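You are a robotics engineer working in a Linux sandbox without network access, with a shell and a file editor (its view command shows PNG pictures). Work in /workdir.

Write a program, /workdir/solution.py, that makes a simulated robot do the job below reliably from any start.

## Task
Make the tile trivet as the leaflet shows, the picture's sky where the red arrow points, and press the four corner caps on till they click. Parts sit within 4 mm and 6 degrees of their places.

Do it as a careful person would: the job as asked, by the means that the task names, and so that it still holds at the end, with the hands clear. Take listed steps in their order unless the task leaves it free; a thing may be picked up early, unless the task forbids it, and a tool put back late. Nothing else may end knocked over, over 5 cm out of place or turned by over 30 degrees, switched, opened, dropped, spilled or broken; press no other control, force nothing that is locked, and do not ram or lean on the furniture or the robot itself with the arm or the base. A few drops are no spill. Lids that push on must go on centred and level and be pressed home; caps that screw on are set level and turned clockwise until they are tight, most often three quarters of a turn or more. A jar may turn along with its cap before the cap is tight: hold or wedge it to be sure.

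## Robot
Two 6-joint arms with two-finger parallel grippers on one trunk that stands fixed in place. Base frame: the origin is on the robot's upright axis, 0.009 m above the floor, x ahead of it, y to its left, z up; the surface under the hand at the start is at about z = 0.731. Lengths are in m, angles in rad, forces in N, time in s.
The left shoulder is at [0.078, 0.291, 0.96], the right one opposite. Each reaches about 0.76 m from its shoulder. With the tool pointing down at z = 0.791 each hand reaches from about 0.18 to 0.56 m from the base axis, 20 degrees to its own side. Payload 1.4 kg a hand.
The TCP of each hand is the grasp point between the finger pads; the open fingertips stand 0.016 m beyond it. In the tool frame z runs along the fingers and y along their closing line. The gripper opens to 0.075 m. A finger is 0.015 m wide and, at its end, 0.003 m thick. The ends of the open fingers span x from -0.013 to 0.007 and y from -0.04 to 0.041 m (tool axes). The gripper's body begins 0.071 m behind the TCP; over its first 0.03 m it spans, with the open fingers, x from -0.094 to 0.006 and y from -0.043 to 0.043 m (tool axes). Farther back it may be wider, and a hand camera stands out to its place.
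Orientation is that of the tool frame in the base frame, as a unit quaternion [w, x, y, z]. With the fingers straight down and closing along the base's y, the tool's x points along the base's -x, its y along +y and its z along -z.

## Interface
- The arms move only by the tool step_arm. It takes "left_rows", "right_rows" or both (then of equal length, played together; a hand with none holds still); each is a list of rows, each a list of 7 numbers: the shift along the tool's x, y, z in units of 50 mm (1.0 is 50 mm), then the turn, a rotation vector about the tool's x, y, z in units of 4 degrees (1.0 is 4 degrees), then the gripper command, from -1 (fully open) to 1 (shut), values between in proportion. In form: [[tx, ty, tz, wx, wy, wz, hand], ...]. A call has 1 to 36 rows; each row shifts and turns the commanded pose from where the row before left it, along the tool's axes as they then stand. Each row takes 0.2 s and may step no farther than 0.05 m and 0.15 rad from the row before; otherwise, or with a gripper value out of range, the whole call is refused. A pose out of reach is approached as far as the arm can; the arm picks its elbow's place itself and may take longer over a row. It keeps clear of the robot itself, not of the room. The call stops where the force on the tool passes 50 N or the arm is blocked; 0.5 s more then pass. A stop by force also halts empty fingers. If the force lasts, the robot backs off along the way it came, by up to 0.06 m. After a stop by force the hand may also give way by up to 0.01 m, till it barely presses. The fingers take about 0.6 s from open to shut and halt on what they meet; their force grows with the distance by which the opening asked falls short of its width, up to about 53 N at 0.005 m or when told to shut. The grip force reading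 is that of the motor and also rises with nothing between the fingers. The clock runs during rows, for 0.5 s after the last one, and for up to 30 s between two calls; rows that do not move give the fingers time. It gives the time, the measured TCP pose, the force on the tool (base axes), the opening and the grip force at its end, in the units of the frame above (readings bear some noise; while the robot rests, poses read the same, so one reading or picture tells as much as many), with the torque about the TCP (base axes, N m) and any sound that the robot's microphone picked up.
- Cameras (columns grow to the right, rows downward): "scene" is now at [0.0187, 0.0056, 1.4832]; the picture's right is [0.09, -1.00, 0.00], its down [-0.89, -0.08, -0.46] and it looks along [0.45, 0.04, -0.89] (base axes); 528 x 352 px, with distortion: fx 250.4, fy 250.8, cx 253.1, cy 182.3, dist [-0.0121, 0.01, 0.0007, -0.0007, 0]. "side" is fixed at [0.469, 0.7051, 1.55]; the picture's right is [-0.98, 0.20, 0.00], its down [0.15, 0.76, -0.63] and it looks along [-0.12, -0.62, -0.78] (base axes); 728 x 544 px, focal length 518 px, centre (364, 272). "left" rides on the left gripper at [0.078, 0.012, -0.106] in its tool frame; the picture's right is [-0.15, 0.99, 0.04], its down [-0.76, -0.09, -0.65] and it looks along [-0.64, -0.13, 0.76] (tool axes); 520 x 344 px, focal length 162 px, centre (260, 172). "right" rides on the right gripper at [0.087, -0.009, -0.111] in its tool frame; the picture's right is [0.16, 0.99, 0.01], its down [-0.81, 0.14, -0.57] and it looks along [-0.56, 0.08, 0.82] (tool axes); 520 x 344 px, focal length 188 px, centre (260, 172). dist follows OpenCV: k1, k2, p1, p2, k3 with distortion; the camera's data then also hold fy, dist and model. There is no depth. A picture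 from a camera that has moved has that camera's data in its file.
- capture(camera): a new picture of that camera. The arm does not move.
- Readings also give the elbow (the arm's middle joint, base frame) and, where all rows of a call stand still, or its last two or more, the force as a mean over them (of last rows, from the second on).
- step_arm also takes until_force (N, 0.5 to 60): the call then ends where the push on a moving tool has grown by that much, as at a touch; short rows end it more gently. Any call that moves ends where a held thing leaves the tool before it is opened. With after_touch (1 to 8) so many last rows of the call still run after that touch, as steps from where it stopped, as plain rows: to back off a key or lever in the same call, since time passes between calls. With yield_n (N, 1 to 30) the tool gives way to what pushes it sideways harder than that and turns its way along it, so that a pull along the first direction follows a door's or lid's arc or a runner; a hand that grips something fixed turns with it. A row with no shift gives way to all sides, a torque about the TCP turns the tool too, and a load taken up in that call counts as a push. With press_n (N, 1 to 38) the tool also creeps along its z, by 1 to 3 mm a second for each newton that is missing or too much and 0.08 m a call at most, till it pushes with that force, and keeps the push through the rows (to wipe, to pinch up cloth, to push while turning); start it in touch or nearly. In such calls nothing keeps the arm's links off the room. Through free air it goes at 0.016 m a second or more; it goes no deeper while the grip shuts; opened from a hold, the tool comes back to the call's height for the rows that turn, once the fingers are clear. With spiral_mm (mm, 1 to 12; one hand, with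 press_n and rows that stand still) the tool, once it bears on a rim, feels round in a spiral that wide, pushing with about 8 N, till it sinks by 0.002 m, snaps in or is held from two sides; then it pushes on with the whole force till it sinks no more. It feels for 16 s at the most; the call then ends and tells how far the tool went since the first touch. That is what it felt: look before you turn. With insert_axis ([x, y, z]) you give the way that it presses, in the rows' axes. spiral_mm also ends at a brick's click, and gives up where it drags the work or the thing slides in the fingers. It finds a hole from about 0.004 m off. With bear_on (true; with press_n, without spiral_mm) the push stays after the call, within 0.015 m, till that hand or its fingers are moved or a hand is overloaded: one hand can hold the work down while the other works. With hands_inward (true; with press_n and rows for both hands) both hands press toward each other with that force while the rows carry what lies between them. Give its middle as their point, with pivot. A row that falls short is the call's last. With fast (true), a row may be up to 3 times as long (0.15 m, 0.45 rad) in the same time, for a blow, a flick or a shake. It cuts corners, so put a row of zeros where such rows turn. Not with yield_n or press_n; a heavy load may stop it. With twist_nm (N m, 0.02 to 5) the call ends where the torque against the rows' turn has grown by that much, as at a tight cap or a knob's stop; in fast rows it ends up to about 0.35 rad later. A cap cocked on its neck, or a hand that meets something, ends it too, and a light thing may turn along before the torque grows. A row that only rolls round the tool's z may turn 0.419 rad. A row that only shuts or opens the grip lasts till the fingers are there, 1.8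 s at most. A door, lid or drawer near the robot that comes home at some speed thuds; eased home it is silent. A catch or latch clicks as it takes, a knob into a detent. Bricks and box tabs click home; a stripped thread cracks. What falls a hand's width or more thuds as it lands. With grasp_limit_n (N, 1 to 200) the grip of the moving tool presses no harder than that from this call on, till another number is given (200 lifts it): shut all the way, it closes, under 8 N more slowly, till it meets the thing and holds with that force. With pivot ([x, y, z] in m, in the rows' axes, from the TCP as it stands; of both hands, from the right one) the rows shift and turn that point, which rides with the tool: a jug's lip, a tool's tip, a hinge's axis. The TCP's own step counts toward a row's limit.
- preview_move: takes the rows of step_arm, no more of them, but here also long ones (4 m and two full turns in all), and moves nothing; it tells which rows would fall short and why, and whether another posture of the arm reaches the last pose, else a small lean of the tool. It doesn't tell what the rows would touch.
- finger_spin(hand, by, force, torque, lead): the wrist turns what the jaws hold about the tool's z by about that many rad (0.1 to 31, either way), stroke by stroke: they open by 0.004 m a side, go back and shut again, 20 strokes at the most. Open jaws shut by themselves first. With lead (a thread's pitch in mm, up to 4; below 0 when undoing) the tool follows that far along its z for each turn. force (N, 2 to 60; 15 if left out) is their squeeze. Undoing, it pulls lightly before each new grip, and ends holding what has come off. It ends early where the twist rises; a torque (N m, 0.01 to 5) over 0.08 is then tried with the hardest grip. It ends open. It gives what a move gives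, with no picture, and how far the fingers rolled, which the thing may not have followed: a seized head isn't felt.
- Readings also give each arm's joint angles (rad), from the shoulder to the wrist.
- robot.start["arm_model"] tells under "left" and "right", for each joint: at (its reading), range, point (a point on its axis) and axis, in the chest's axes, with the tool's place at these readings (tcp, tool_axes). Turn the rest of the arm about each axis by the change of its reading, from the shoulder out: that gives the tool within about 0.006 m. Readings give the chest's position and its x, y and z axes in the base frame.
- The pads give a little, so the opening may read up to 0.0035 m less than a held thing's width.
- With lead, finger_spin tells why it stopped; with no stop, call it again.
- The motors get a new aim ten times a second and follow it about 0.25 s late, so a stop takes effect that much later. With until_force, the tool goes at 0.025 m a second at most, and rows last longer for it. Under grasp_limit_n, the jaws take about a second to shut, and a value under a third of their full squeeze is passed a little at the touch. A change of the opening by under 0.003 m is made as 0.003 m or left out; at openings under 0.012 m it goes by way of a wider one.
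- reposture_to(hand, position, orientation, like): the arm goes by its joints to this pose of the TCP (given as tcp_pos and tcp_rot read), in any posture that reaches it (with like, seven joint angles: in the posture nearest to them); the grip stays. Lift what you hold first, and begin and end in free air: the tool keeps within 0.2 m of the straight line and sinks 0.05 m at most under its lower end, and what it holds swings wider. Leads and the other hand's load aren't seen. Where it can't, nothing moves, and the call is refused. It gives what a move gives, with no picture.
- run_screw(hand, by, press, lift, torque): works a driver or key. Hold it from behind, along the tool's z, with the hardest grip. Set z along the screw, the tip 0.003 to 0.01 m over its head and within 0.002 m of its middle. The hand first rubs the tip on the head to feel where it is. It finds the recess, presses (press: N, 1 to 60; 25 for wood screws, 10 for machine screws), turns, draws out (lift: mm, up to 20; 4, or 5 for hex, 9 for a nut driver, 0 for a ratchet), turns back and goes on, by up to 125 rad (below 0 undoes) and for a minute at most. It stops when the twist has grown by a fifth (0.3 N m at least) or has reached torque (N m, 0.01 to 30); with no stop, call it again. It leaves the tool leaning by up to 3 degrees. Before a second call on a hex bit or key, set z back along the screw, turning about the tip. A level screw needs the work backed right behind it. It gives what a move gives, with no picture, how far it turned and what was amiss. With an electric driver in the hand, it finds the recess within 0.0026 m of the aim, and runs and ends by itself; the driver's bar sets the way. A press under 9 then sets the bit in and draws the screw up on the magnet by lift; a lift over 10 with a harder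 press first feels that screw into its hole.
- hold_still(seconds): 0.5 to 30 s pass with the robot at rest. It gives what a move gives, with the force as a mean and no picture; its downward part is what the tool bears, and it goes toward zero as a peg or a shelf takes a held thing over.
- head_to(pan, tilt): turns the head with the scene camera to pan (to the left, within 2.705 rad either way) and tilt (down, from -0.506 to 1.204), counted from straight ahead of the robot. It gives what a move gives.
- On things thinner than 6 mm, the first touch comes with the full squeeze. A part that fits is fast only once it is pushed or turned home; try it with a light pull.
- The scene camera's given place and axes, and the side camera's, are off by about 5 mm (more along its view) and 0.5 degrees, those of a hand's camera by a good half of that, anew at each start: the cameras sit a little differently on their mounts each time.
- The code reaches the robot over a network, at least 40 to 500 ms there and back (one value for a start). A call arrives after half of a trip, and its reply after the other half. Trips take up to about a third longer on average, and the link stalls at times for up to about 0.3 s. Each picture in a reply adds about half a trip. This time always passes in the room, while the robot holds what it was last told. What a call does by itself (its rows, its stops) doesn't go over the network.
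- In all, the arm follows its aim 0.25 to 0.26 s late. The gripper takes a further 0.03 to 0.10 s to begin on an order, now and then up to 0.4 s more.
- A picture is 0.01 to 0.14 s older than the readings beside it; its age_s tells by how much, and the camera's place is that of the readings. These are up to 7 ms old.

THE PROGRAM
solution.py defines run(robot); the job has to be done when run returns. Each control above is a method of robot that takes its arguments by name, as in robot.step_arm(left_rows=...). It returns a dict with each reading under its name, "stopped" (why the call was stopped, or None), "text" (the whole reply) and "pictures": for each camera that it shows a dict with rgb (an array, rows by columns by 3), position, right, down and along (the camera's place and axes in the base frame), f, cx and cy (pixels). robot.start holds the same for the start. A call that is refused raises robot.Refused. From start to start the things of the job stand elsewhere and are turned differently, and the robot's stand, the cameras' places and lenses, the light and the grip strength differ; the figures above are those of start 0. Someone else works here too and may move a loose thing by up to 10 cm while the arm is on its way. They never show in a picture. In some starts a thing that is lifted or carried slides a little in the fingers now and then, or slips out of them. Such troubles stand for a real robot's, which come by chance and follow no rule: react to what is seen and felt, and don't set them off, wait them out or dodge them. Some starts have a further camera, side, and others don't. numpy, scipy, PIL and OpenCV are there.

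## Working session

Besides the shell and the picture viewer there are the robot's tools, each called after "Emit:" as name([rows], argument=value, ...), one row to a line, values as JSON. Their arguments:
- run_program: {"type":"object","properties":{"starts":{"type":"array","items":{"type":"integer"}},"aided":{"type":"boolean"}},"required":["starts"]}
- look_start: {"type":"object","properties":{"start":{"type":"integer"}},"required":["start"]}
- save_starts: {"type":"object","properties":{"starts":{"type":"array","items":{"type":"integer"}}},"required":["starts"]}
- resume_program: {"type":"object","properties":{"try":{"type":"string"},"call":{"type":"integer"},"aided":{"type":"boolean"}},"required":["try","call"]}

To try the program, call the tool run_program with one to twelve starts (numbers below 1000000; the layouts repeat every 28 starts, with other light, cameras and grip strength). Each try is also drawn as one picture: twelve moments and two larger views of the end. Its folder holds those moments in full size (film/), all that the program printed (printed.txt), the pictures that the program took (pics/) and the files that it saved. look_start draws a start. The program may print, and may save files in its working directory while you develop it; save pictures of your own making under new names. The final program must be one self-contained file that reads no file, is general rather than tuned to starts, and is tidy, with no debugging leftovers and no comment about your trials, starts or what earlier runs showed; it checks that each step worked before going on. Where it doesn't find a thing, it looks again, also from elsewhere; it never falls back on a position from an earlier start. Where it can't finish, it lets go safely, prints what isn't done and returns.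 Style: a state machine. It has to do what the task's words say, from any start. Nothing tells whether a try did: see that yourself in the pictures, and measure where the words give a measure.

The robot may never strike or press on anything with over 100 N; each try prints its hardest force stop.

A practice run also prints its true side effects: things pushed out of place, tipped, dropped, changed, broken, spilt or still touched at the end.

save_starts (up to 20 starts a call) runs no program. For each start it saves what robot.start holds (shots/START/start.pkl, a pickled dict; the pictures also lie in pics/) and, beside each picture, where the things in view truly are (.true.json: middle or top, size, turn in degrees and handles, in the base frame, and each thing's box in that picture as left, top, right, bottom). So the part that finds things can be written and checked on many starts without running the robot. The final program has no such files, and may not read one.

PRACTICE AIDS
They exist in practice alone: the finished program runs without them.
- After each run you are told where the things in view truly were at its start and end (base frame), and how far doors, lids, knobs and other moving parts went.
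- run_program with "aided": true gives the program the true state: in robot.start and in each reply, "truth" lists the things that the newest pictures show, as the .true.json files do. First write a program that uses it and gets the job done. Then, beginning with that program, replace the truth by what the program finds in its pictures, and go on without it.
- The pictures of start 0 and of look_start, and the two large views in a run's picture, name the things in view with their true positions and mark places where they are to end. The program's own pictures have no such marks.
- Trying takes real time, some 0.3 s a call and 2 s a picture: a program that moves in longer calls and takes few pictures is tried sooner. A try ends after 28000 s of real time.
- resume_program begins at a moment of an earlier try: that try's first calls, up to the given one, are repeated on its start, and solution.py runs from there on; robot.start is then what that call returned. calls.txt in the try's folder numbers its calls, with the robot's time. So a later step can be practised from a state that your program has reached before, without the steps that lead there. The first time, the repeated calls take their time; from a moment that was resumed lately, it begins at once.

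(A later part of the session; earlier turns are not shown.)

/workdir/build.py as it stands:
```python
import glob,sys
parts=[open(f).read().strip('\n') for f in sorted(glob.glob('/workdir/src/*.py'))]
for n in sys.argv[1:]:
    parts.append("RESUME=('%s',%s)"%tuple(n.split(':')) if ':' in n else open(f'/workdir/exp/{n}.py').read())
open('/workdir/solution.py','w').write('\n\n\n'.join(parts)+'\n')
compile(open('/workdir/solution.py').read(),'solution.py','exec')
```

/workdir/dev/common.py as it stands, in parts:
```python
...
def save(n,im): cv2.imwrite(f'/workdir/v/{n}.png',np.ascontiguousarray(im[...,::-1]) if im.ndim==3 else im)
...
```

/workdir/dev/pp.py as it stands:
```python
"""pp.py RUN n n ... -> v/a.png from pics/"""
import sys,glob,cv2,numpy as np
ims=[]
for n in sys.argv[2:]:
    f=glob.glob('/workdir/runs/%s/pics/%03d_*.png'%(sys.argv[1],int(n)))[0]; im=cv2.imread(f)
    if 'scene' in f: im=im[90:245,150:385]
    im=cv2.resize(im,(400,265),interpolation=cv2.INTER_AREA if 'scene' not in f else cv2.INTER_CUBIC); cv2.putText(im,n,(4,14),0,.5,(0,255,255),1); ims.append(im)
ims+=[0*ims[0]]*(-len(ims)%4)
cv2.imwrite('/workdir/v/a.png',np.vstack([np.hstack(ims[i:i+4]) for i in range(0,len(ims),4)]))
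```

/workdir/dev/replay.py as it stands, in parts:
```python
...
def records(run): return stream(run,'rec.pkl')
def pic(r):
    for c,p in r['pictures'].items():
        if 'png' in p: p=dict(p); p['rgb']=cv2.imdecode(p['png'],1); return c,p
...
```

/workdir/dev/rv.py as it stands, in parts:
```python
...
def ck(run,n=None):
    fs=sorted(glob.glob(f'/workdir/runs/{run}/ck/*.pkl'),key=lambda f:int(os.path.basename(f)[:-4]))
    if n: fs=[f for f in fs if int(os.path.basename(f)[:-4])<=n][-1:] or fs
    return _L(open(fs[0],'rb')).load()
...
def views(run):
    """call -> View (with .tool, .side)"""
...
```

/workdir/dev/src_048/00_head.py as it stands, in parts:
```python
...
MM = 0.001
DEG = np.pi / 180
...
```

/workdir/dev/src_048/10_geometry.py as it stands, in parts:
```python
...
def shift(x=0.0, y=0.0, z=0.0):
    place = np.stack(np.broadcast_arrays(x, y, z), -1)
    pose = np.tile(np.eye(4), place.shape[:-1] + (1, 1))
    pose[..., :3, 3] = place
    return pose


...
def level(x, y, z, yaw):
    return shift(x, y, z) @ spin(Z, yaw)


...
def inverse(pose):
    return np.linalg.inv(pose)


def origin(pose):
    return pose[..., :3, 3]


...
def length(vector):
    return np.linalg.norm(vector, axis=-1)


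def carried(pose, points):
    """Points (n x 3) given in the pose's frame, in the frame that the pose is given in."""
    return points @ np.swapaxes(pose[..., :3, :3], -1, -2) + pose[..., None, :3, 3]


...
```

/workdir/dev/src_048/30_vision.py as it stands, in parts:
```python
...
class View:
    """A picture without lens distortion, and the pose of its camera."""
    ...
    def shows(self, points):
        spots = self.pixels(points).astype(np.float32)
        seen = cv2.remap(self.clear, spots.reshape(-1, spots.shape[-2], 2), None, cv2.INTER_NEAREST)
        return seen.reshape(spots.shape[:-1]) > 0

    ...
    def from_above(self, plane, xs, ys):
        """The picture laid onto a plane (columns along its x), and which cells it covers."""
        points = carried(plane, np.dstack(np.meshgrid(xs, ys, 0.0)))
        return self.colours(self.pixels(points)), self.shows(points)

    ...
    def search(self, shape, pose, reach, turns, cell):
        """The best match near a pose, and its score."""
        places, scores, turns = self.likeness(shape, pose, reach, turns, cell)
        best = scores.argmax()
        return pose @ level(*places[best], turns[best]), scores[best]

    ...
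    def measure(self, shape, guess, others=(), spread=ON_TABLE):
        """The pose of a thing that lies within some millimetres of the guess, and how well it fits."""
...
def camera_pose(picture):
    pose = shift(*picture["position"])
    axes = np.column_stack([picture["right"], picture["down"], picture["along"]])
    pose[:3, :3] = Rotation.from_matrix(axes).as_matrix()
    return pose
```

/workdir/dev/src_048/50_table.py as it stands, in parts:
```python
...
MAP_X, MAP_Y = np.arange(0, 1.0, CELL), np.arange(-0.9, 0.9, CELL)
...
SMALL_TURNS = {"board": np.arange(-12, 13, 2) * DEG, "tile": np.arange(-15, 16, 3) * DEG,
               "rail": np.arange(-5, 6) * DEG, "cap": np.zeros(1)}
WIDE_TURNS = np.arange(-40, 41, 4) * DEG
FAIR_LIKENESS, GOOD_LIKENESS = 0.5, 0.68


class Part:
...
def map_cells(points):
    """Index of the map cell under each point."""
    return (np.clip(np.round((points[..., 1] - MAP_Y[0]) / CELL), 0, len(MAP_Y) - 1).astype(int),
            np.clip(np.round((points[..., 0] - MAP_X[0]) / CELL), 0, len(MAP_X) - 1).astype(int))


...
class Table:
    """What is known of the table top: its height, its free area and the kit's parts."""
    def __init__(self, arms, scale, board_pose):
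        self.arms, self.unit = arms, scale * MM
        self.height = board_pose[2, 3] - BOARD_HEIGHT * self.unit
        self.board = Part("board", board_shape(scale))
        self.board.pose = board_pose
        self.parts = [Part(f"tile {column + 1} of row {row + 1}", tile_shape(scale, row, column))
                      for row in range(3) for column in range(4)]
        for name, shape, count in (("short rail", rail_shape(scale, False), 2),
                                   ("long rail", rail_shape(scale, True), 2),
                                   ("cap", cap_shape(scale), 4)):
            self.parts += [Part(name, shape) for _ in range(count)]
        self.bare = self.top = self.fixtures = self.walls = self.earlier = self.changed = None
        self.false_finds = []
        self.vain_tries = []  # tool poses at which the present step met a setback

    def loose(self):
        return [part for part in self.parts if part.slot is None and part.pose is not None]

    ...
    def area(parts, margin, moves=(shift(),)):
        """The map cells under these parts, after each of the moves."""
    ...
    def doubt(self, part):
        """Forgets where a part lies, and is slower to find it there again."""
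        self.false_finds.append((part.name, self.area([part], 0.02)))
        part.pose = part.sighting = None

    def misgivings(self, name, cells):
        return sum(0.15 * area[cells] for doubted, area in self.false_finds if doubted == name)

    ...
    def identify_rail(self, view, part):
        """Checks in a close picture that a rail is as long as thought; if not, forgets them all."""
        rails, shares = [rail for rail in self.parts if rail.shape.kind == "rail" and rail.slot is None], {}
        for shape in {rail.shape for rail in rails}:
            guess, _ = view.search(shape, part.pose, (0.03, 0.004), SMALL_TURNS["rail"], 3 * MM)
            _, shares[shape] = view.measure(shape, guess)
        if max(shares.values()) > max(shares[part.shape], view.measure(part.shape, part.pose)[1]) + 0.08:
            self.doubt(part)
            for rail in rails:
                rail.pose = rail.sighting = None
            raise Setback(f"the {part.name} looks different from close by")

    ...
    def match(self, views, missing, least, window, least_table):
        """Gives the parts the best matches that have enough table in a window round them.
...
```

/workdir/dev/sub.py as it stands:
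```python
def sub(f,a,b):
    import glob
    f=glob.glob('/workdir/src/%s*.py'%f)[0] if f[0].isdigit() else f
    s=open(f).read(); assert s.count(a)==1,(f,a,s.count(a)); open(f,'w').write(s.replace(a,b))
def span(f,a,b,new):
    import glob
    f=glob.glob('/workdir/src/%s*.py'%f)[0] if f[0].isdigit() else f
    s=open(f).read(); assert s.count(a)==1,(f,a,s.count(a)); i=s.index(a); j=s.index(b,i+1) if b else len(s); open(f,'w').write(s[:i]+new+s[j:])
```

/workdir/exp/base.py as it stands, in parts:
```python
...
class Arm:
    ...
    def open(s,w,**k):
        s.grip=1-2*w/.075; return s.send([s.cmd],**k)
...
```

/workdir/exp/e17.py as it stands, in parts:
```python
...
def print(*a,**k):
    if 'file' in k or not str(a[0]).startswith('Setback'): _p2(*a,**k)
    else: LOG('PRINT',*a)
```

```bash
cd /workdir; grep -E 'FOUND|STATE|PRINT' runs/049_start127/log.txt | cut -c1-420 | head -70; cat src/22_shapes.py | head -120
```

```text
0  STATE measure_up short rail t=0 real=0
88  STATE survey short rail t=110 real=128
89   FOUND 1 0.68 t1r1 518,69,0 81 0.95; t2r1 430,250,0 -123 0.93; t3r1 544,-174,0 69 0.96; t4r1 447,160,0 -117 0.90; t1r2 none; t2r2 325,-507,0 -96 0.86; t3r2 441,-386,0 -132 0.92; t4r2 304,-372,0 -147 0.95; t1r3 426,78,0 -42 0.90; t2r3 622,146,0 177 0.90; t3r3 494,-302,0 59 0.95; t4r3 538,298,0 -63 0.86; short rail 265,-12,0 80 0.86; short rail none; long rail 314,240,0 87 0.89; long rail 201,-78,0 78 0.73; cap 518
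89  STATE look_around short rail t=110 real=145
95   FOUND 3 0.68 t1r2 none; short rail none
122   FOUND 10 0.5 t1r2 181,-286,0 75 0.50; short rail 443,-600,0 49 0.50
122  STATE plan short rail t=196 real=236
122  STATE feel_board short rail t=196 real=236
130  STATE survey short rail t=235 real=262
133  STATE plan short rail t=240 real=268
133  STATE feel_board short rail t=240 real=268
145  STATE survey short rail t=259 real=283
148  STATE plan short rail t=266 real=290
148  STATE build short rail t=266 real=291
148  STATE  move 0.1 left short rail [265.5 -13. ] 80 -> [435.6   6.2] 166 tilt -0.0
184  STATE survey short rail t=311 real=335
187  STATE plan short rail t=316 real=342
187  STATE build short rail t=316 real=342
187  STATE  move 0.1 right short rail [ 444.  -600.2] 49 -> [ 381.1 -213.3] -14 tilt -0.0
190  PRINT Setback: the short rail looks different from close by
190  STATE recover short rail t=323 real=347
192  STATE survey short rail t=326 real=349
195   FOUND 1 0.68 short rail none; long rail 314,240,0 87 0.89; long rail 201,-78,0 78 0.74
195  STATE look_around short rail t=331 real=360
201   FOUND 3 0.68 short rail none
228   FOUND 10 0.5 short rail 445,-598,0 50 0.50
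228  STATE plan short rail t=394 real=438
228  STATE build short rail t=394 real=438
228  STATE  move 0.1 right short rail [ 446. -598.] 50 -> [ 381.2 -213.3] 166 tilt -0.0
231  PRINT Setback: the short rail looks different from close by
231  STATE recover short rail t=424 real=458
233  STATE survey short rail t=428 real=461
236   FOUND 1 0.68 short rail none; long rail 314,240,0 87 0.89; long rail 201,-78,0 78 0.74
236  STATE look_around short rail t=432 real=472
242   FOUND 3 0.68 short rail none
269   FOUND 10 0.5 short rail none
269  STATE plan short rail t=495 real=558
269  PRINT Setback: no short rail in sight
269  STATE recover short rail t=495 real=558
269  STATE survey short rail t=495 real=558
272   FOUND 1 0.68 short rail none
272  STATE look_around short rail t=525 real=582
278   FOUND 3 0.68 short rail none
305   FOUND 10 0.5 short rail none
305  STATE plan short rail t=577 real=661
305  PRINT Setback: no short rail in sight
305  STATE recover short rail t=577 real=661
305  STATE survey short rail t=577 real=661
308   FOUND 1 0.68 short rail none
308  STATE look_around short rail t=608 real=687
314   FOUND 3 0.68 short rail none
341   FOUND 10 0.5 short rail 326,204,0 -85 0.50
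341  STATE plan short rail t=660 real=766
341  STATE draw_in short rail t=660 real=766
341  STATE  move 0.93 left short rail [326.6 204.5] -85 -> [355.5 170. ] -85 tilt -0.0
346  PRINT Setback: the short rail looks different from close by
346  STATE recover short rail t=696 real=794
348  STATE survey short rail t=701 real=797
351   FOUND 1 0.68 short rail none; long rail 314,240,0 87 0.89; long rail 201,-78,0 78 0.74
351  STATE look_around short rail t=705 real=809
357   FOUND 3 0.68 short rail none
384   FOUND 10 0.5 short rail 644,-67,0 57 0.50
384  STATE plan short rail t=768 real=894
384  STATE move_over short rail t=768 real=895
384  STATE  move 7.25 right short rail [644.4 -67.8] 57 -> [ 440. -500.] 45 tilt -38.0
387  PRINT Setback: the short rail is not where it was seen
387  STATE recover short rail t=801 real=916
389  STATE survey short rail t=805 real=919
392   FOUND 1 0.68 short rail none
392  STATE look_around short rail t=811 real=928
TABLE, WHITE, BEIGE, RED = (125, 130, 122), (235, 232, 222), (224, 208, 178), (195, 55, 45)
WOOD, BRASS = (125, 78, 52), (165, 125, 55)
ARROW = np.array([[0, 54.8], [-31.3, 7.25], [-11.8, 7.25], [-11.8, -50.5],
                  [11.8, -50.5], [11.8, 7.25], [31.3, 7.25]])
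CORNERS = np.array([[-1, 1], [1, 1], [1, -1], [-1, -1]])
PEGS = CORNERS * [107.0, 83.0]
FIELD, GRID, TILE_WIDTH = np.array([96.8, 72.8]), 48.4, 47.7
BOARD_HEIGHT, PEG_HEIGHT, RAIL_HEIGHT, TILE_HEIGHT = 14, 22, 14, 10
CAP_PROFILE = [(8, 0), (8, 8.5), (5.2, 11.5)]


def box(half_x, half_y, bottom, top, x=0, y=0):
    return [[x - half_x, y - half_y, bottom], [x + half_x, y + half_y, top]]


def grown(boxes, margin):
    return boxes + np.array([[-margin], [margin]])


def stroke(start, end, z=0, drawn=False):
    """Edge samples along a line: point, direction, and whether it is a thin drawn line."""
    run = np.subtract(end, start)
    span = length(run)
    return [[*(start + run * at / span), z, *run / span, 0, drawn]
            for at in np.linspace(2, span - 2, int(span / 3) + 1)]


def outline(corners, z=0):
    return sum((stroke(a, b, z) for a, b in zip(corners, np.roll(corners, 1, 0))), [])


def circle(radius, z, x=0, count=24):
    return [[x + radius * np.cos(a), radius * np.sin(a), z, -np.sin(a), np.cos(a), 0, False]
            for a in np.arange(count) * 2 * np.pi / count]


def clear_of(edges, boxes):
    """The edge samples that do not lie against the side of one of the boxes."""
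    near, points = boxes + MM * np.array([[-1.3, -1.3, 0.5], [1.3, 1.3, 0.5]]), edges[:, None, :3]
    return edges[~((points > near[:, 0]) & (points < near[:, 1])).all(2).any(1)]


class Shape:
    """A kind of part: its bulk as boxes, its edges, and its look from above.

    It is described in nominal millimetres and kept in metres, at the kit's scale.
    """

    def __init__(self, kind, scale, boxes, edges, face, rim=6):
        self.kind, self.unit = kind, scale * MM
        self.boxes = np.array(boxes) * self.unit
        self.edges = np.array(edges) * np.repeat([self.unit, 1], [3, 4])
        self.face = face * self.unit
        self.size = self.boxes[:, 1].max(0)
        self.thinnest = self.size[2] if kind == "cap" else 2 * self.size[1]  # between the fingers
        self.underside = np.c_[tuple(combinations(np.linspace(-1, 1, 13), [-1, 0, 1], 0))] * self.size
        columns, rows = 2 * np.int32(np.round(self.size[:2] / self.unit) + rim)
        self.look = np.full((rows, columns, 3), TABLE, np.float32)
        self.middle = np.array([columns - 1, rows - 1]) / 2
        self.radius = length(self.middle) * self.unit

    def grid(self):
        """The x of the look's columns and the y of its rows."""
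        return [np.arange(-half, half + 1) * self.unit for half in self.middle]

    def paint(self, corners, colour):
        inside = corners - 0.5 * np.sign(corners) + self.middle
        cv2.fillPoly(self.look, [np.int32(np.round(inside))], colour)

    def pattern(self, turn, cell, half):
        """The look, turned and resampled, as zero-mean tones, and the weight of each cell."""
        warp = cv2.getRotationMatrix2D(self.middle, -turn / DEG, self.unit / cell)
        warp[:, 2] += half - self.middle
        size = (2 * half + 1,) * 2
        soft = cv2.GaussianBlur(self.look, (0, 0), 0.75 * cell / self.unit)
        pattern = tones(cv2.warpAffine(soft, warp, size, borderMode=cv2.BORDER_REPLICATE))
        pattern[..., 1:] = cv2.GaussianBlur(pattern, (0, 0), 0.9)[..., 1:]  # cameras smear colour
        weight = cv2.warpAffine(np.ones(soft.shape[:2], np.float32), warp, size)
        return pattern - np.tensordot(weight, pattern) / weight.sum(), weight

    def joined(self, other, slot):
        """This shape with another one built in, square to its axes; a seam is no edge."""
        whole, edges = copy.copy(self), other.edges
        if other.kind == "cap":
            slot, edges = shift(*origin(slot)), edges[:0]
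        boxes = np.sort(carried(slot, other.boxes), 1)
        edges = np.c_[carried(slot, edges[:, :3]), edges[:, 3:6] @ slot[:3, :3].T, edges[:, 6:]]
        whole.boxes = np.r_[self.boxes, boxes]
        whole.edges = np.r_[clear_of(self.edges, boxes), clear_of(edges, self.boxes)]
        whole.face += 0.2 * (other.face - whole.face)
        warp = cv2.getRotationMatrix2D(other.middle, -heading(slot) / DEG, 1)
        warp[:, 2] += self.middle - other.middle + origin(slot)[:2] / self.unit
        look = cv2.warpAffine(other.look, warp, self.look.shape[1::-1], flags=cv2.INTER_NEAREST,
                              borderValue=TABLE)
        whole.look = np.where((look == TABLE).all(2, keepdims=True), self.look, look)
        return whole

    def excerpt(self, other, slot):
        """The other shape as it looks in its slot in this one, with its surroundings."""
        piece = copy.copy(other)
        piece.look = cv2.getRectSubPix(self.look, other.look.shape[1::-1],
                                       self.middle + origin(slot)[:2] / self.unit)
        return piece

    def trimmed(self):
        """The shape as it looks on top of other things: for a tile, without the table round it."""
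        piece = copy.copy(self)
        if self.kind == "tile":
            piece.look, piece.middle = self.look[6:-6, 6:-6], self.middle - 6
        return piece

    def edges_from(self, eye):
        """The edge samples that an eye at this point of the shape's frame sees."""
        points = self.edges[:, :3]
        if self.kind == "cap":
            shadow = (points - eye)[:, :2] / (eye - points)[:, 2:]
            return self.edges[cv2.convexHull(shadow.astype(np.float32), returnPoints=False)[:, 0]]
        return self.edges[~shaded(eye, points, grown(self.boxes, -0.2 * MM))]
```

```bash
cd /workdir && cat dev/lib.py; echo ----; cat dev/common.py; echo ---; cat dev/show.py; ls runs/049_start127 runs/049_start127/ck; ls shots | wc -l
```

```text
import glob,sys,os,pickle,json,time
for _f in sorted(glob.glob('/workdir/src/*.py')): exec(compile(open(_f).read(),_f,'exec'))
from common import load,truth,save,up,grid
np.set_printoptions(precision=2,suppress=True,linewidth=200)
----
import pickle, json, glob, numpy as np, cv2
def load(s): return pickle.load(open(f'/workdir/shots/{s}/start.pkl','rb'))
def truth(s):
    T={}
    for f in glob.glob(f'/workdir/shots/{s}/pics/*.true.json'):
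        for t in json.load(open(f))['things']:
            T[(t['name'],tuple(t['centre']))]=t
    return list(T.values())
def save(n,im): cv2.imwrite(f'/workdir/v/{n}.png',np.ascontiguousarray(im[...,::-1]) if im.ndim==3 else im)
def up(im,k,i=cv2.INTER_CUBIC): return cv2.resize(im,None,fx=k,fy=k,interpolation=i)
def grid(ims,n):
    h=max(i.shape[0] for i in ims); w=max(i.shape[1] for i in ims)
    r=(len(ims)+n-1)//n
    o=np.zeros((r*h,n*w,3),np.uint8)
    for k,i in enumerate(ims):
        if i.ndim==2: i=np.dstack([i]*3)
        o[k//n*h:k//n*h+i.shape[0],k%n*w:k%n*w+i.shape[1]]=i
    return o
---
"""show.py RUN:call[:x0,y0,x1,y1] ... -> v/a.png (3 columns of 520x344)"""
from rv import *
ims=[];C={}
for a in sys.argv[1:]:
    a=a.split(':'); run=a[0] or run
    if run not in C: C[run]={n:pic(r)[1]['rgb'] for n,name,k,r in records(run) if name=='capture' and any(':%d'%n in b for b in sys.argv)}
    im=np.asarray(C[run][int(a[1])])
    if len(a)>2: x0,y0,x1,y1=map(int,a[2].split(',')); im=im[y0:y1,x0:x1]
    im=cv2.resize(im,(520,344),interpolation=cv2.INTER_CUBIC); cv2.putText(im,a[1],(4,16),0,.55,(255,255,0),2); ims.append(im)
n=min(3,len(ims)); ims+=[0*ims[0]]*(-len(ims)%n)
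cv2.imwrite('/workdir/v/a.png',np.vstack([np.hstack(ims[i:i+n]) for i in range(0,len(ims),n)])[...,::-1])
runs/049_start127:
calls.txt
ck
film
film.png
fits.pkl
log.txt
looks.pkl
pics
printed.txt
rec.pkl
rec.pkl.01
rec.pkl.02
solution.py

runs/049_start127/ck:
122.pkl
133.pkl
148.pkl
187.pkl
228.pkl
269.pkl
305.pkl
341.pkl
384.pkl
425.pkl
461.pkl
497.pkl
533.pkl
569.pkl
605.pkl
120
```

```bash
cd /workdir && cat dev/rv.py; sed -n 120,176p src/22_shapes.py; grep -E 'FOUND' runs/049_start127/log.txt | head -1 | cut -c380-600; grep -l 'rail looks different' runs/*/printed.txt
```

```text
from lib import *
from replay import records,pic,stream,dots
class _L(pickle.Unpickler):
    def persistent_load(s,i): return None if i=='robot' else globals()[i]
def ck(run,n=None):
    fs=sorted(glob.glob(f'/workdir/runs/{run}/ck/*.pkl'),key=lambda f:int(os.path.basename(f)[:-4]))
    if n: fs=[f for f in fs if int(os.path.basename(f)[:-4])<=n][-1:] or fs
    return _L(open(fs[0],'rb')).load()
class Cam:
    def capture(s,camera): return {'pictures':{camera:s.p}}
def views(run):
    """call -> View (with .tool, .side)"""
    J=ck(run); arms={a.side:a for a in J['arms']}; out={}; cam=Cam()
    for n,name,k,r in records(run):
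        if name=='step_arm':
            for s,a in arms.items():
                if s+'_rows' in k: a.note(r)
        if name=='capture':
            c,cam.p=pic(r)
            if c in arms: a=arms[c]; a.robot=cam; v=a.look(); v.tool=a.pose; v.width=a.width
            else: v=View(cam.p,camera_pose(cam.p)@J['scene_error'])
            v.side=c; v.truth=r.get('truth'); out[n]=v
    return out
def rect(v,plane,x0,x1,y0,y1,unit,k=8,tick=5):
    im=v.from_above(plane,np.arange(x0,x1,1/k)*unit,-np.arange(-y1,-y0,1/k)*unit)[0].clip(0,255).astype(np.uint8)
    for x in range(-(-x0//tick)*tick,x1,tick):
        for y in range(-(-y0//tick)*tick,y1,tick): cv2.circle(im,((x-x0)*k,(y1-y)*k),2 if x%10==0 and y%10==0 else 1,(0,255,0),-1)
        if x%10==0: cv2.putText(im,str(x),((x-x0)*k-12,12),0,.4,(255,255,0))
    return im
def over(v,items,crop=(0,0,520,344),z=2):
    im=up(v.rgb.astype(np.uint8)[crop[1]:crop[3],crop[0]:crop[2]],z)
    for i,(sh,p) in enumerate(items):
        P=carried(p,sh.edges_from(origin(inverse(p)@v.pose))[:,:3]); dots(im,v.pixels(P)[v.shows(P)],np.array(crop),z,[(0,255,0),(0,200,255),(255,0,255)][i%3])
    return im

def board_shape(scale):
    rim, field = CORNERS * [121, 97], CORNERS * [96.5, 72.4]
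    lines = sum([stroke((x, -72), (x, 72), drawn=True) for x in (-GRID, 0, GRID)]
                + [stroke((-96, y), (96, y), drawn=True) for y in (-GRID / 2, GRID / 2)], [])
    lines = [s for s in lines if cv2.pointPolygonTest(np.float32(ARROW), s[:2], True) < -4]
    boxes = [box(121, 97, -BOARD_HEIGHT, 0)] + [box(3, 3, 0, PEG_HEIGHT, *peg) for peg in PEGS]
    edges = outline(rim) + outline(rim, -BOARD_HEIGHT) + outline(field) + outline(ARROW) + lines
    shape = Shape("board", scale, boxes, edges, 0, rim=12)
    for corners, colour in (rim, WHITE), (field, BEIGE), (ARROW, RED):
        shape.paint(corners, colour)
    return shape


def rail_shape(scale, long):
    """A long rail has its half laps on top, a short one below."""
    hole, lap = (PEGS[1, 0], RAIL_HEIGHT) if long else (PEGS[1, 1], RAIL_HEIGHT / 2)
    whole, middle = CORNERS * [hole + 10, 9.8], CORNERS * [hole - 10.3, 9.8]
    edges = outline(whole if long else middle, RAIL_HEIGHT)
    for end in -1, 1:
        edges += circle(3.4, lap, end * hole) + stroke(*middle[:2] * end)
        if not long:
            corners = CORNERS * [10, 9.8] * end + [end * hole, 0]
            edges += sum((stroke(a, b, lap) for a, b in zip(corners, corners[1:])), [])
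    boxes = [box(*middle[1], 0, RAIL_HEIGHT), box(*whole[1], lap - RAIL_HEIGHT / 2, lap)]
    shape = Shape("rail", scale, boxes, edges, RAIL_HEIGHT, rim=10)
    shape.paint(whole, WOOD)
    shape.on_side = fallen_rail_shape(scale, long)
    return shape


def fallen_rail_shape(scale, long):
    """A rail on its side, with its top toward y; only its ends tell which way round that is."""
    end, lap = (PEGS[1, 0] + 10, RAIL_HEIGHT / 2) if long else (PEGS[1, 1] + 10, -RAIL_HEIGHT / 2)
    half = np.array([[end - 20.3, -lap], [end - 20.3, 0], [end, 0], [end, lap]])
    edges = outline(np.r_[half, half[::-1] * [-1, 1]], 19.6)
    edges += 2 * [sample for sample in edges if abs(sample[0]) > end - 21]
    shape = Shape("rail", scale, [box(end, abs(lap), 0, 19.6)], edges, 19.6, rim=10)
    shape.paint(CORNERS * [end, lap], WOOD)
    return shape


def tile_shape(scale, row, column):
    shape = Shape("tile", scale, [box(23.9, 23.9, 0, TILE_HEIGHT)],
                  outline(CORNERS * 23.45, TILE_HEIGHT), TILE_HEIGHT)
    lines = PICTURE.split()[16 * row:16 * row + 16]
    face = [[PALETTE[letter] for letter in line[16 * column:16 * column + 16]] for line in lines]
    shape.look[6:-6, 6:-6] = np.kron(face[::-1], np.ones((3, 3, 1)))
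    return shape


def cap_shape(scale):
    radius, height = np.max(CAP_PROFILE, 0)
    edges = sum((circle(*ring, count=48) for ring in CAP_PROFILE), [])
    shape = Shape("cap", scale, [box(radius, radius, 0, height)], edges, height / 2, rim=8)
    shape.paint(np.array(circle(radius + 0.5, 0))[:, :2], BRASS)
    return shape
.89; long rail 201,-78,0 78 0.73; cap 518,154,0 0 0.89; cap 353,-294,0 0 0.85; cap 249,-450,0 0 0.86; cap 590,2,0 0 0.85
runs/048_start119/printed.txt
runs/048_start127/printed.txt
runs/049_start127/printed.txt
```

```bash
cd /workdir && cat > dev/r1.py <<'E'
from rv import *
run='049_start127'
V=views(run); J=ck(run,122); T=J['table']
print([(n,v.side) for n,v in V.items() if 85<n<125])
spots={'hid short':(.206,-.053,75),'near short':(.265,-.014,80),'left long':(.317,.242,86),'far long':(.429,-.62,49)}
sh={p.name:p.shape for p in T.parts}
known=(T.bare|T.area([T.board]+T.loose(),0.012)); tab=cv2.blur(np.float32(known),(45,45))
for k,(x,y,a) in spots.items():
    pose=level(x,y,T.height,a*DEG)
    print(k,'table',tab[map_cells(origin(pose))],'bare',T.bare[map_cells(origin(pose))])
    for n,v in V.items():
        if 88<n<123:
            r=[v.search(sh[m],pose,(0.04,0.008),SMALL_TURNS['rail'],3*MM) for m in('short rail','long rail')]
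            if max(r[0][1],r[1][1])>.3: print('  ',n,v.side,'short %.2f long %.2f'%(r[0][1],r[1][1]),'shown %.2f %.2f'%tuple(v.shows(carried(r[i][0],sh[m].underside)).mean() for i,m in enumerate(('short rail','long rail'))))
n=[n for n in V if n>=89][0]
rgb=V[n].from_above(shift(z=T.height),MAP_X,MAP_Y)[0].astype(np.uint8)
a=rgb.copy(); a[~T.bare]//=2; b=rgb.copy(); b[~T.top]//=2
save('a',np.vstack([np.rot90(i[::-1]) for i in (a,b)]))
E
cd dev && python r1.py
```

```text
[(87, 'scene'), (88, 'scene'), (89, 'scene'), (91, 'scene'), (93, 'scene'), (95, 'scene'), (97, 'right'), (100, 'right'), (105, 'left'), (108, 'left'), (111, 'left'), (116, 'right'), (119, 'right'), (122, 'right')]
hid short table 0.7837037 bare True
   89 scene short 0.77 long 0.73 shown 0.56 0.46
   91 scene short 0.75 long 0.72 shown 0.62 0.44
   93 scene short 0.76 long 0.71 shown 0.51 0.41
   95 scene short 0.77 long 0.73 shown 0.56 0.46
   122 right short 0.43 long 0.40 shown 0.54 0.44
near short table 1.0 bare True
   89 scene short 0.87 long 0.69 shown 1.00 1.00
   91 scene short 0.88 long 0.69 shown 1.00 1.00
   93 scene short 0.88 long 0.69 shown 1.00 1.00
   95 scene short 0.87 long 0.69 shown 1.00 1.00
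   111 left short 0.55 long 0.50 shown 0.31 0.28
   122 right short 0.61 long 0.56 shown 0.51 0.41
left long table 1.0 bare True
   89 scene short 0.84 long 0.88 shown 1.00 1.00
   91 scene short 0.85 long 0.89 shown 1.00 1.00
   93 scene short 0.85 long 0.89 shown 1.00 1.00
   95 scene short 0.84 long 0.88 shown 1.00 1.00
   108 left short 0.77 long 0.72 shown 0.62 0.51
   111 left short 0.80 long 0.76 shown 0.77 0.67
far long table 0.78814816 bare False
   89 scene short 0.64 long 0.66 shown 1.00 1.00
   93 scene short 0.66 long 0.67 shown 1.00 1.00
   95 scene short 0.64 long 0.67 shown 1.00 1.00
   97 right short 0.70 long 0.71 shown 1.00 0.92
   116 right short 0.71 long 0.67 shown 0.85 0.69
```

View /workdir/v/a.png

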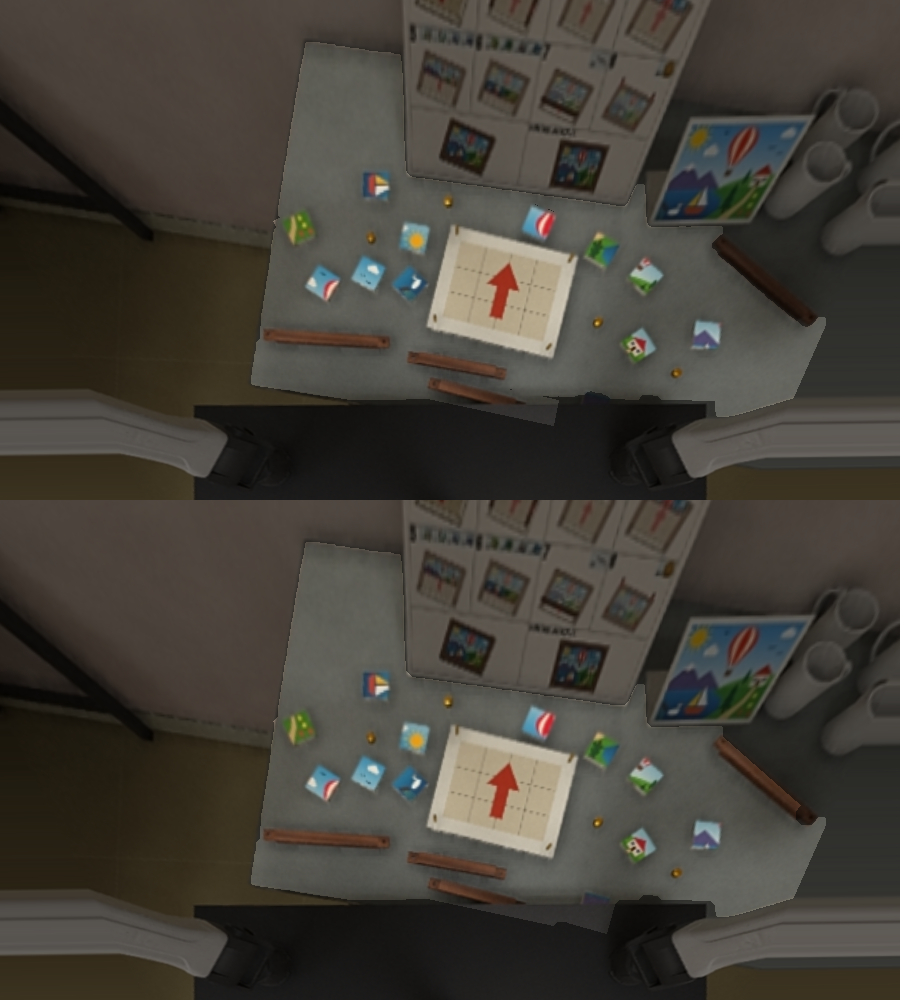

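```bash
cd /workdir && grep -n 'false_finds\|misgivings' src/*.py && cat > /tmp/e.py <<'E'
import sys; sys.path.insert(0,'/workdir/dev')
from sub import *
sub('50','''        self.false_finds = []
''','''        self.verdicts = []  # of close looks: a part's name, a place, and how much speaks against it there
''')
sub('50','''FAIR_LIKENESS, GOOD_LIKENESS = 0.5, 0.68
''','''FAIR_LIKENESS, GOOD_LIKENESS = 0.5, 0.68
CLOSE_LOOK = 0.15  # what one counts for, in likeness
''')
sub('50','''self.false_finds.append((part.name, self.area([part], 0.02)))''','''self.verdicts.append((part.name, self.area([part], 0.02), CLOSE_LOOK))''')
sub('50','''sum(0.15 * area[cells] for doubted, area in self.false_finds if doubted == name)''','''sum(against * area[cells] for judged, area, against in self.verdicts if judged == name)''')
sub('50','''as long as thought; if not, forgets them all."""''','''as long as thought; if not, has them all sought anew."""''')
sub('50','''        if max(shares.values()) > max(shares[part.shape], view.measure(part.shape, part.pose)[1]) + 0.08:
            self.doubt(part)
''','''        likeliest = max(rails, key=lambda rail: shares[rail.shape])
        if shares[likeliest.shape] > max(shares[part.shape], view.measure(part.shape, part.pose)[1]) + 0.08:
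            self.verdicts.append((likeliest.name, self.area([part], 0.02), -CLOSE_LOOK))
            self.doubt(part)
''')
E
python /tmp/e.py && python build.py rec && ls runs/048_start119/pics | grep png | sed 's/.png//' | sort -n | sed -n 28,75p | tr '\n' ' '
```

```text
src/50_table.py:58:        self.false_finds = []
src/50_table.py:191:        self.false_finds.append((part.name, self.area([part], 0.02)))
src/50_table.py:194:    def misgivings(self, name, cells):
src/50_table.py:195:        return sum(0.15 * area[cells] for doubted, area in self.false_finds if doubted == name)
src/50_table.py:229:        scores -= self.misgivings("cap", map_cells(points))
src/50_table.py:275:            scores[shape] -= np.maximum(least_table - table[cells], 0) + self.misgivings(name, cells)
091_right 095_right 098_right 102_right 106_scene 107_scene 108_scene 112_right 124_scene 127_left 139_scene 142_left 148_scene 152_left 154_left 162_left 166_left 169_left 172_left 175_left 180_left 186_left 201_left 213_scene 216_right 218_right 220_right 225_right 228_right 231_right 233_right 236_right 248_right 257_scene 260_right 262_right 266_right 269_right 273_right 286_right 297_scene 300_right 302_right 306_right 309_right 313_right 315_right 316_right 
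```

Emit:
run_program(starts=[127,119], aided=false)

```text
start 127: the program ran to its end; ended at 1652 s after 1198 calls; force stops 0; side effects: none; picture: runs/050_start127/film.png
truly, at the start (base frame, m): trivet board middle [0.407, -0.103, 0.762], turned -104.0 degrees; short rail middle [0.206, -0.053, 0.75], turned 75.0 degrees; long rail middle [0.317, 0.242, 0.75], turned 86.0 degrees; short rail middle [0.265, -0.014, 0.75], turned -100.0 degrees; long rail middle [0.429, -0.62, 0.75], turned 49.0 degrees; sun tile middle [0.517, 0.069, 0.748], turned 79.0 degrees; cloud tile middle [0.428, 0.25, 0.748], turned -122.0 degrees; balloon tile middle [0.544, -0.175, 0.748], turned 67.0 degrees; birds tile middle [0.446, 0.16, 0.748], turned -118.0 degrees; peak tile middle [0.18, -0.285, 0.748], turned 75.0 degrees; ridge tile middle [0.323, -0.506, 0.748], turned -96.0 degrees; basket tile middle [0.439, -0.386, 0.748], turned -132.0 degrees; house tile middle [0.302, -0.372, 0.748], turned -147.0 degrees; swan tile middle [0.425, 0.078, 0.748], turned -43.0 degrees; boat tile middle [0.62, 0.145, 0.748], turned 178.0 degrees; fir tile middle [0.491, -0.301, 0.748], turned 60.0 degrees
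truly, at the end (base frame, m): trivet board middle [0.407, -0.103, 0.762], turned -104.0 degrees; short rail middle [0.38, -0.213, 0.765], turned -14.0 degrees; long rail middle [0.322, -0.081, 0.765], turned -104.0 degrees; short rail middle [0.435, 0.007, 0.765], turned -14.0 degrees; long rail middle [0.493, -0.125, 0.765], turned -104.0 degrees; sun tile middle [0.477, -0.04, 0.763], turned -104.0 degrees; cloud tile middle [0.465, -0.089, 0.763], turned -104.0 degrees; balloon tile middle [0.452, -0.139, 0.763], turned -104.0 degrees; birds tile middle [0.439, -0.191, 0.763], turned -104.0 degrees; peak tile middle [0.428, -0.028, 0.763], turned -104.0 degrees; ridge tile middle [0.415, -0.077, 0.763], turned -104.0 degrees; basket tile middle [0.403, -0.126, 0.763], turned -104.0 degrees; house tile middle [0.39, -0.179, 0.763], turned -104.0 degrees; swan tile middle [0.379, -0.016, 0.763], turned -104.0 degrees; boat tile middle [0.366, -0.065, 0.763], turned -104.0 degrees; fir tile middle [0.354, -0.114, 0.763], turned -104.0 degrees
Setback: the short rail looks different from close by
Setback: the tile 3 of row 3 is not where it was seen

start 119: the program ran to its end; ended at 1810 s after 1167 calls; force stops 0; side effects: none; picture: runs/050_start119/film.png
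truly, at the start (base frame, m): trivet board middle [0.452, -0.037, 0.76], turned -104.0 degrees; short rail middle [0.434, 0.353, 0.749], turned -24.0 degrees; long rail middle [0.256, -0.089, 0.749], turned -93.0 degrees; short rail middle [0.332, -0.246, 0.749], turned -109.0 degrees; long rail middle [0.3, 0.024, 0.749], turned -94.0 degrees; sun tile middle [0.453, -0.223, 0.747], turned 105.0 degrees; cloud tile middle [0.528, -0.214, 0.747], turned -160.0 degrees; balloon tile middle [0.565, 0.329, 0.747], turned -69.0 degrees; birds tile middle [0.396, -0.349, 0.747], turned 21.0 degrees; peak tile middle [0.421, 0.154, 0.747], turned -26.0 degrees; ridge tile middle [0.295, -0.467, 0.747], turned -53.0 degrees; basket tile middle [0.459, -0.307, 0.747], turned -8.0 degrees; house tile middle [0.318, 0.221, 0.747], turned -60.0 degrees; swan tile middle [0.577, 0.14, 0.747], turned 137.0 degrees; boat tile middle [0.467, -0.461, 0.747], turned 158.0 degrees; fir tile middle [0.659, 0.337, 0.747], turned -75.0 degrees
truly, at the end (base frame, m): trivet board middle [0.452, -0.037, 0.76], turned -104.0 degrees; short rail middle [0.477, 0.064, 0.763], turned -14.0 degrees; long rail middle [0.53, -0.057, 0.763], turned -104.0 degrees; short rail middle [0.427, -0.139, 0.763], turned 166.0 degrees; long rail middle [0.373, -0.017, 0.763], turned -104.0 degrees; sun tile middle [0.516, 0.02, 0.761], turned -104.0 degrees; cloud tile middle [0.505, -0.025, 0.761], turned -104.0 degrees; balloon tile middle [0.493, -0.07, 0.761], turned -104.0 degrees; birds tile middle [0.481, -0.119, 0.761], turned -104.0 degrees; peak tile middle [0.471, 0.032, 0.761], turned -104.0 degrees; ridge tile middle [0.46, -0.014, 0.761], turned -104.0 degrees; basket tile middle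 [0.448, -0.059, 0.761], turned -104.0 degrees; house tile middle [0.436, -0.107, 0.761], turned -104.0 degrees; swan tile middle [0.426, 0.043, 0.761], turned -104.0 degrees; boat tile middle [0.414, -0.002, 0.761], turned -104.0 degrees; fir tile middle [0.403, -0.047, 0.761], turned -104.0 degrees
```

```bash
cd /workdir; ./sb 050; grep -E 'FOUND' runs/050_start127/log.txt | sed -n 2,14p | cut -c1-200; grep FOUND runs/050_start119/log.txt | head -1 | cut -c300-480; python dev/pp.py 048_start119 139 142 148 152
```

```text
== 050_start119 snaps 4: 
== 050_start127 snaps 4: 186 short rail looks different from close by;876 t3r3 notthere;
95   FOUND 3 0.68 t1r2 none; short rail none
122   FOUND 10 0.5 t1r2 181,-286,0 75 0.50; short rail 445,-598,0 50 0.50
191   FOUND 1 0.68 short rail 205,-54,0 76 0.78; long rail 314,240,0 87 0.89; long rail none
197   FOUND 3 0.68 long rail 424,-616,0 50 0.50
881   FOUND 1 0.68 t3r3 530,-246,0 59 0.93
4r3 461,282,0 -20 0.88; short rail 321,-246,0 71 0.83; short rail 423,347,0 -24 0.76; long rail 245,-90,0 87 0.85; long rail 290,22,0 85 0.85; cap 265,-270,0 0 0.95; cap 422,250,0 0
```

View /workdir/v/a.png

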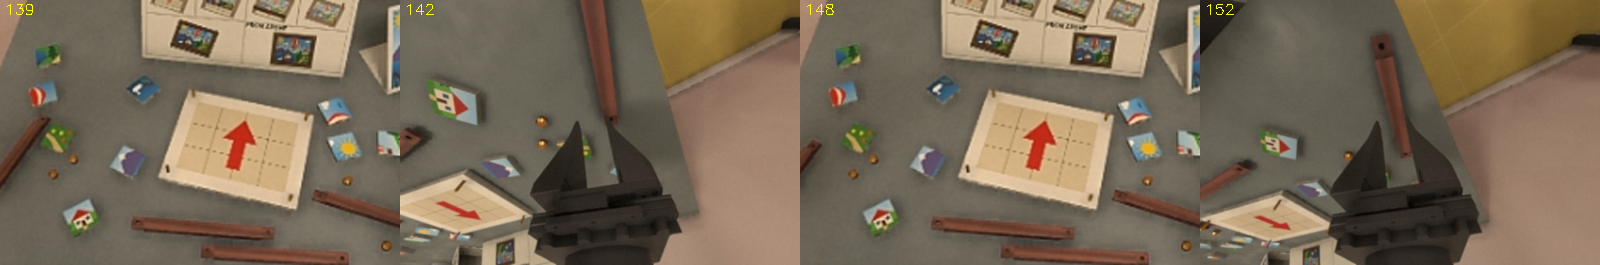

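```bash
cd /workdir && nproc && cat > dev/r2.py <<'E'
from rv import *
from multiprocessing import Pool
cv2.setNumThreads(1)
def one(run):
    J=ck(run); O=J['table']
    n0=min(int(os.path.basename(f)[:-4]) for f in glob.glob(f'/workdir/runs/{run}/ck/*.pkl'))
    first=[int(l.split()[0]) for l in open(f'/workdir/runs/{run}/log.txt') if 'FOUND' in l][0]
    p=[pic(r)[1] for n,name,k,r in records(run) if n==first][0]
    v=View(p,camera_pose(p)@J['scene_error'])
    true=[(q.name,q.pose,q.shape) for q in O.parts if q.shape.kind=='rail']
    if run=='050_start127': true=[(q.name,q.pose,q.shape) for q in ck(run,197)['table'].parts if q.shape.kind=='rail']; true[0]=[(q.name,q.pose,q.shape) for q in O.parts if q.shape.kind=='rail'][0]
    if any(t[1] is None for t in true): return run,'skip'
    out=[]
    for name,pose,_ in true:
        T=Table(O.arms,O.unit/MM,O.board.pose)
        for k in 'bare','changed': setattr(T,k,getattr(O,k).copy())
        for a,b in zip(T.parts,O.parts): a.pose,a.score=b.pose,max(b.score,.6)
        rails=[q for q in T.parts if q.shape.kind=='rail']
        def verdict(part):
            T.verdicts.append(({'short rail':'long rail','long rail':'short rail'}[part.name],T.area([part],.02),-CLOSE_LOOK)); T.doubt(part)
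            for r in rails: r.pose=r.sighting=None
        part=[r for r in rails if r.name==name][0]; part.pose=pose; verdict(part)
        for rounds in range(5):
            T.match([v],[r for r in rails if r.pose is None],GOOD_LIKENESS,.09,.35)
            T.match([v],[r for r in rails if r.pose is None],FAIR_LIKENESS,.09,.35)
            near=lambda r:min(true,key=lambda t:length((origin(inverse(t[1])@r.pose))*[.3,1,0]))
            wrong=[r for r in rails if r.pose is not None and near(r)[0]!=r.name]
            if not wrong: break
            verdict(wrong[0])
        out.append('%d%s'%(rounds,'M'*sum(r.pose is None for r in rails)))
    return run,out
runs=[os.path.basename(d) for pre in('032','037','047','050') for d in sorted(glob.glob(f'/workdir/runs/{pre}_*')) if os.path.exists(d+'/ck') and os.path.exists(d+'/rec.pkl')]
with Pool(4) as P:
    for r in P.imap(one,runs): print(*r,flush=True)
E
cd dev && timeout 560 python r2.py
```

```text
2
047_start107 ['0', '0', '1', '1']
047_start111 ['0', '0', '1', '1']
047_start112 ['2', '0', '1', '1']
047_start113 ['1', '0', '1', '1']
047_start114 ['2', '0', '1', '1']
047_start115 ['1', '1', '1', '1']
050_start119 ['0', '0', '1', '1']
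050_start127 ['3', '3', '2', '2']
```

```bash
cd /workdir && python build.py && grep -c -E 'LOG|truth|pickle|practice|open\(' solution.py; diff dev/solution_048.py solution.py; awk 'length>120' solution.py | wc -l; cp solution.py dev/solution_051.py
```

```text
0
877a878
> CLOSE_LOOK = 0.15  # what one counts for, in likeness
923c924
<         self.false_finds = []
---
>         self.verdicts = []  # of close looks: a part's name, a place, and how much speaks against it there
1056c1057
<         self.false_finds.append((part.name, self.area([part], 0.02)))
---
>         self.verdicts.append((part.name, self.area([part], 0.02), CLOSE_LOOK))
1060c1061
<         return sum(0.15 * area[cells] for doubted, area in self.false_finds if doubted == name)
---
>         return sum(against * area[cells] for judged, area, against in self.verdicts if judged == name)
1075c1076
<         """Checks in a close picture that a rail is as long as thought; if not, forgets them all."""
---
>         """Checks in a close picture that a rail is as long as thought; if not, has them all sought anew."""
1080c1081,1083
<         if max(shares.values()) > max(shares[part.shape], view.measure(part.shape, part.pose)[1]) + 0.08:
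---
>         likeliest = max(rails, key=lambda rail: shares[rail.shape])
>         if shares[likeliest.shape] > max(shares[part.shape], view.measure(part.shape, part.pose)[1]) + 0.08:
>             self.verdicts.append((likeliest.name, self.area([part], 0.02), -CLOSE_LOOK))
0
```

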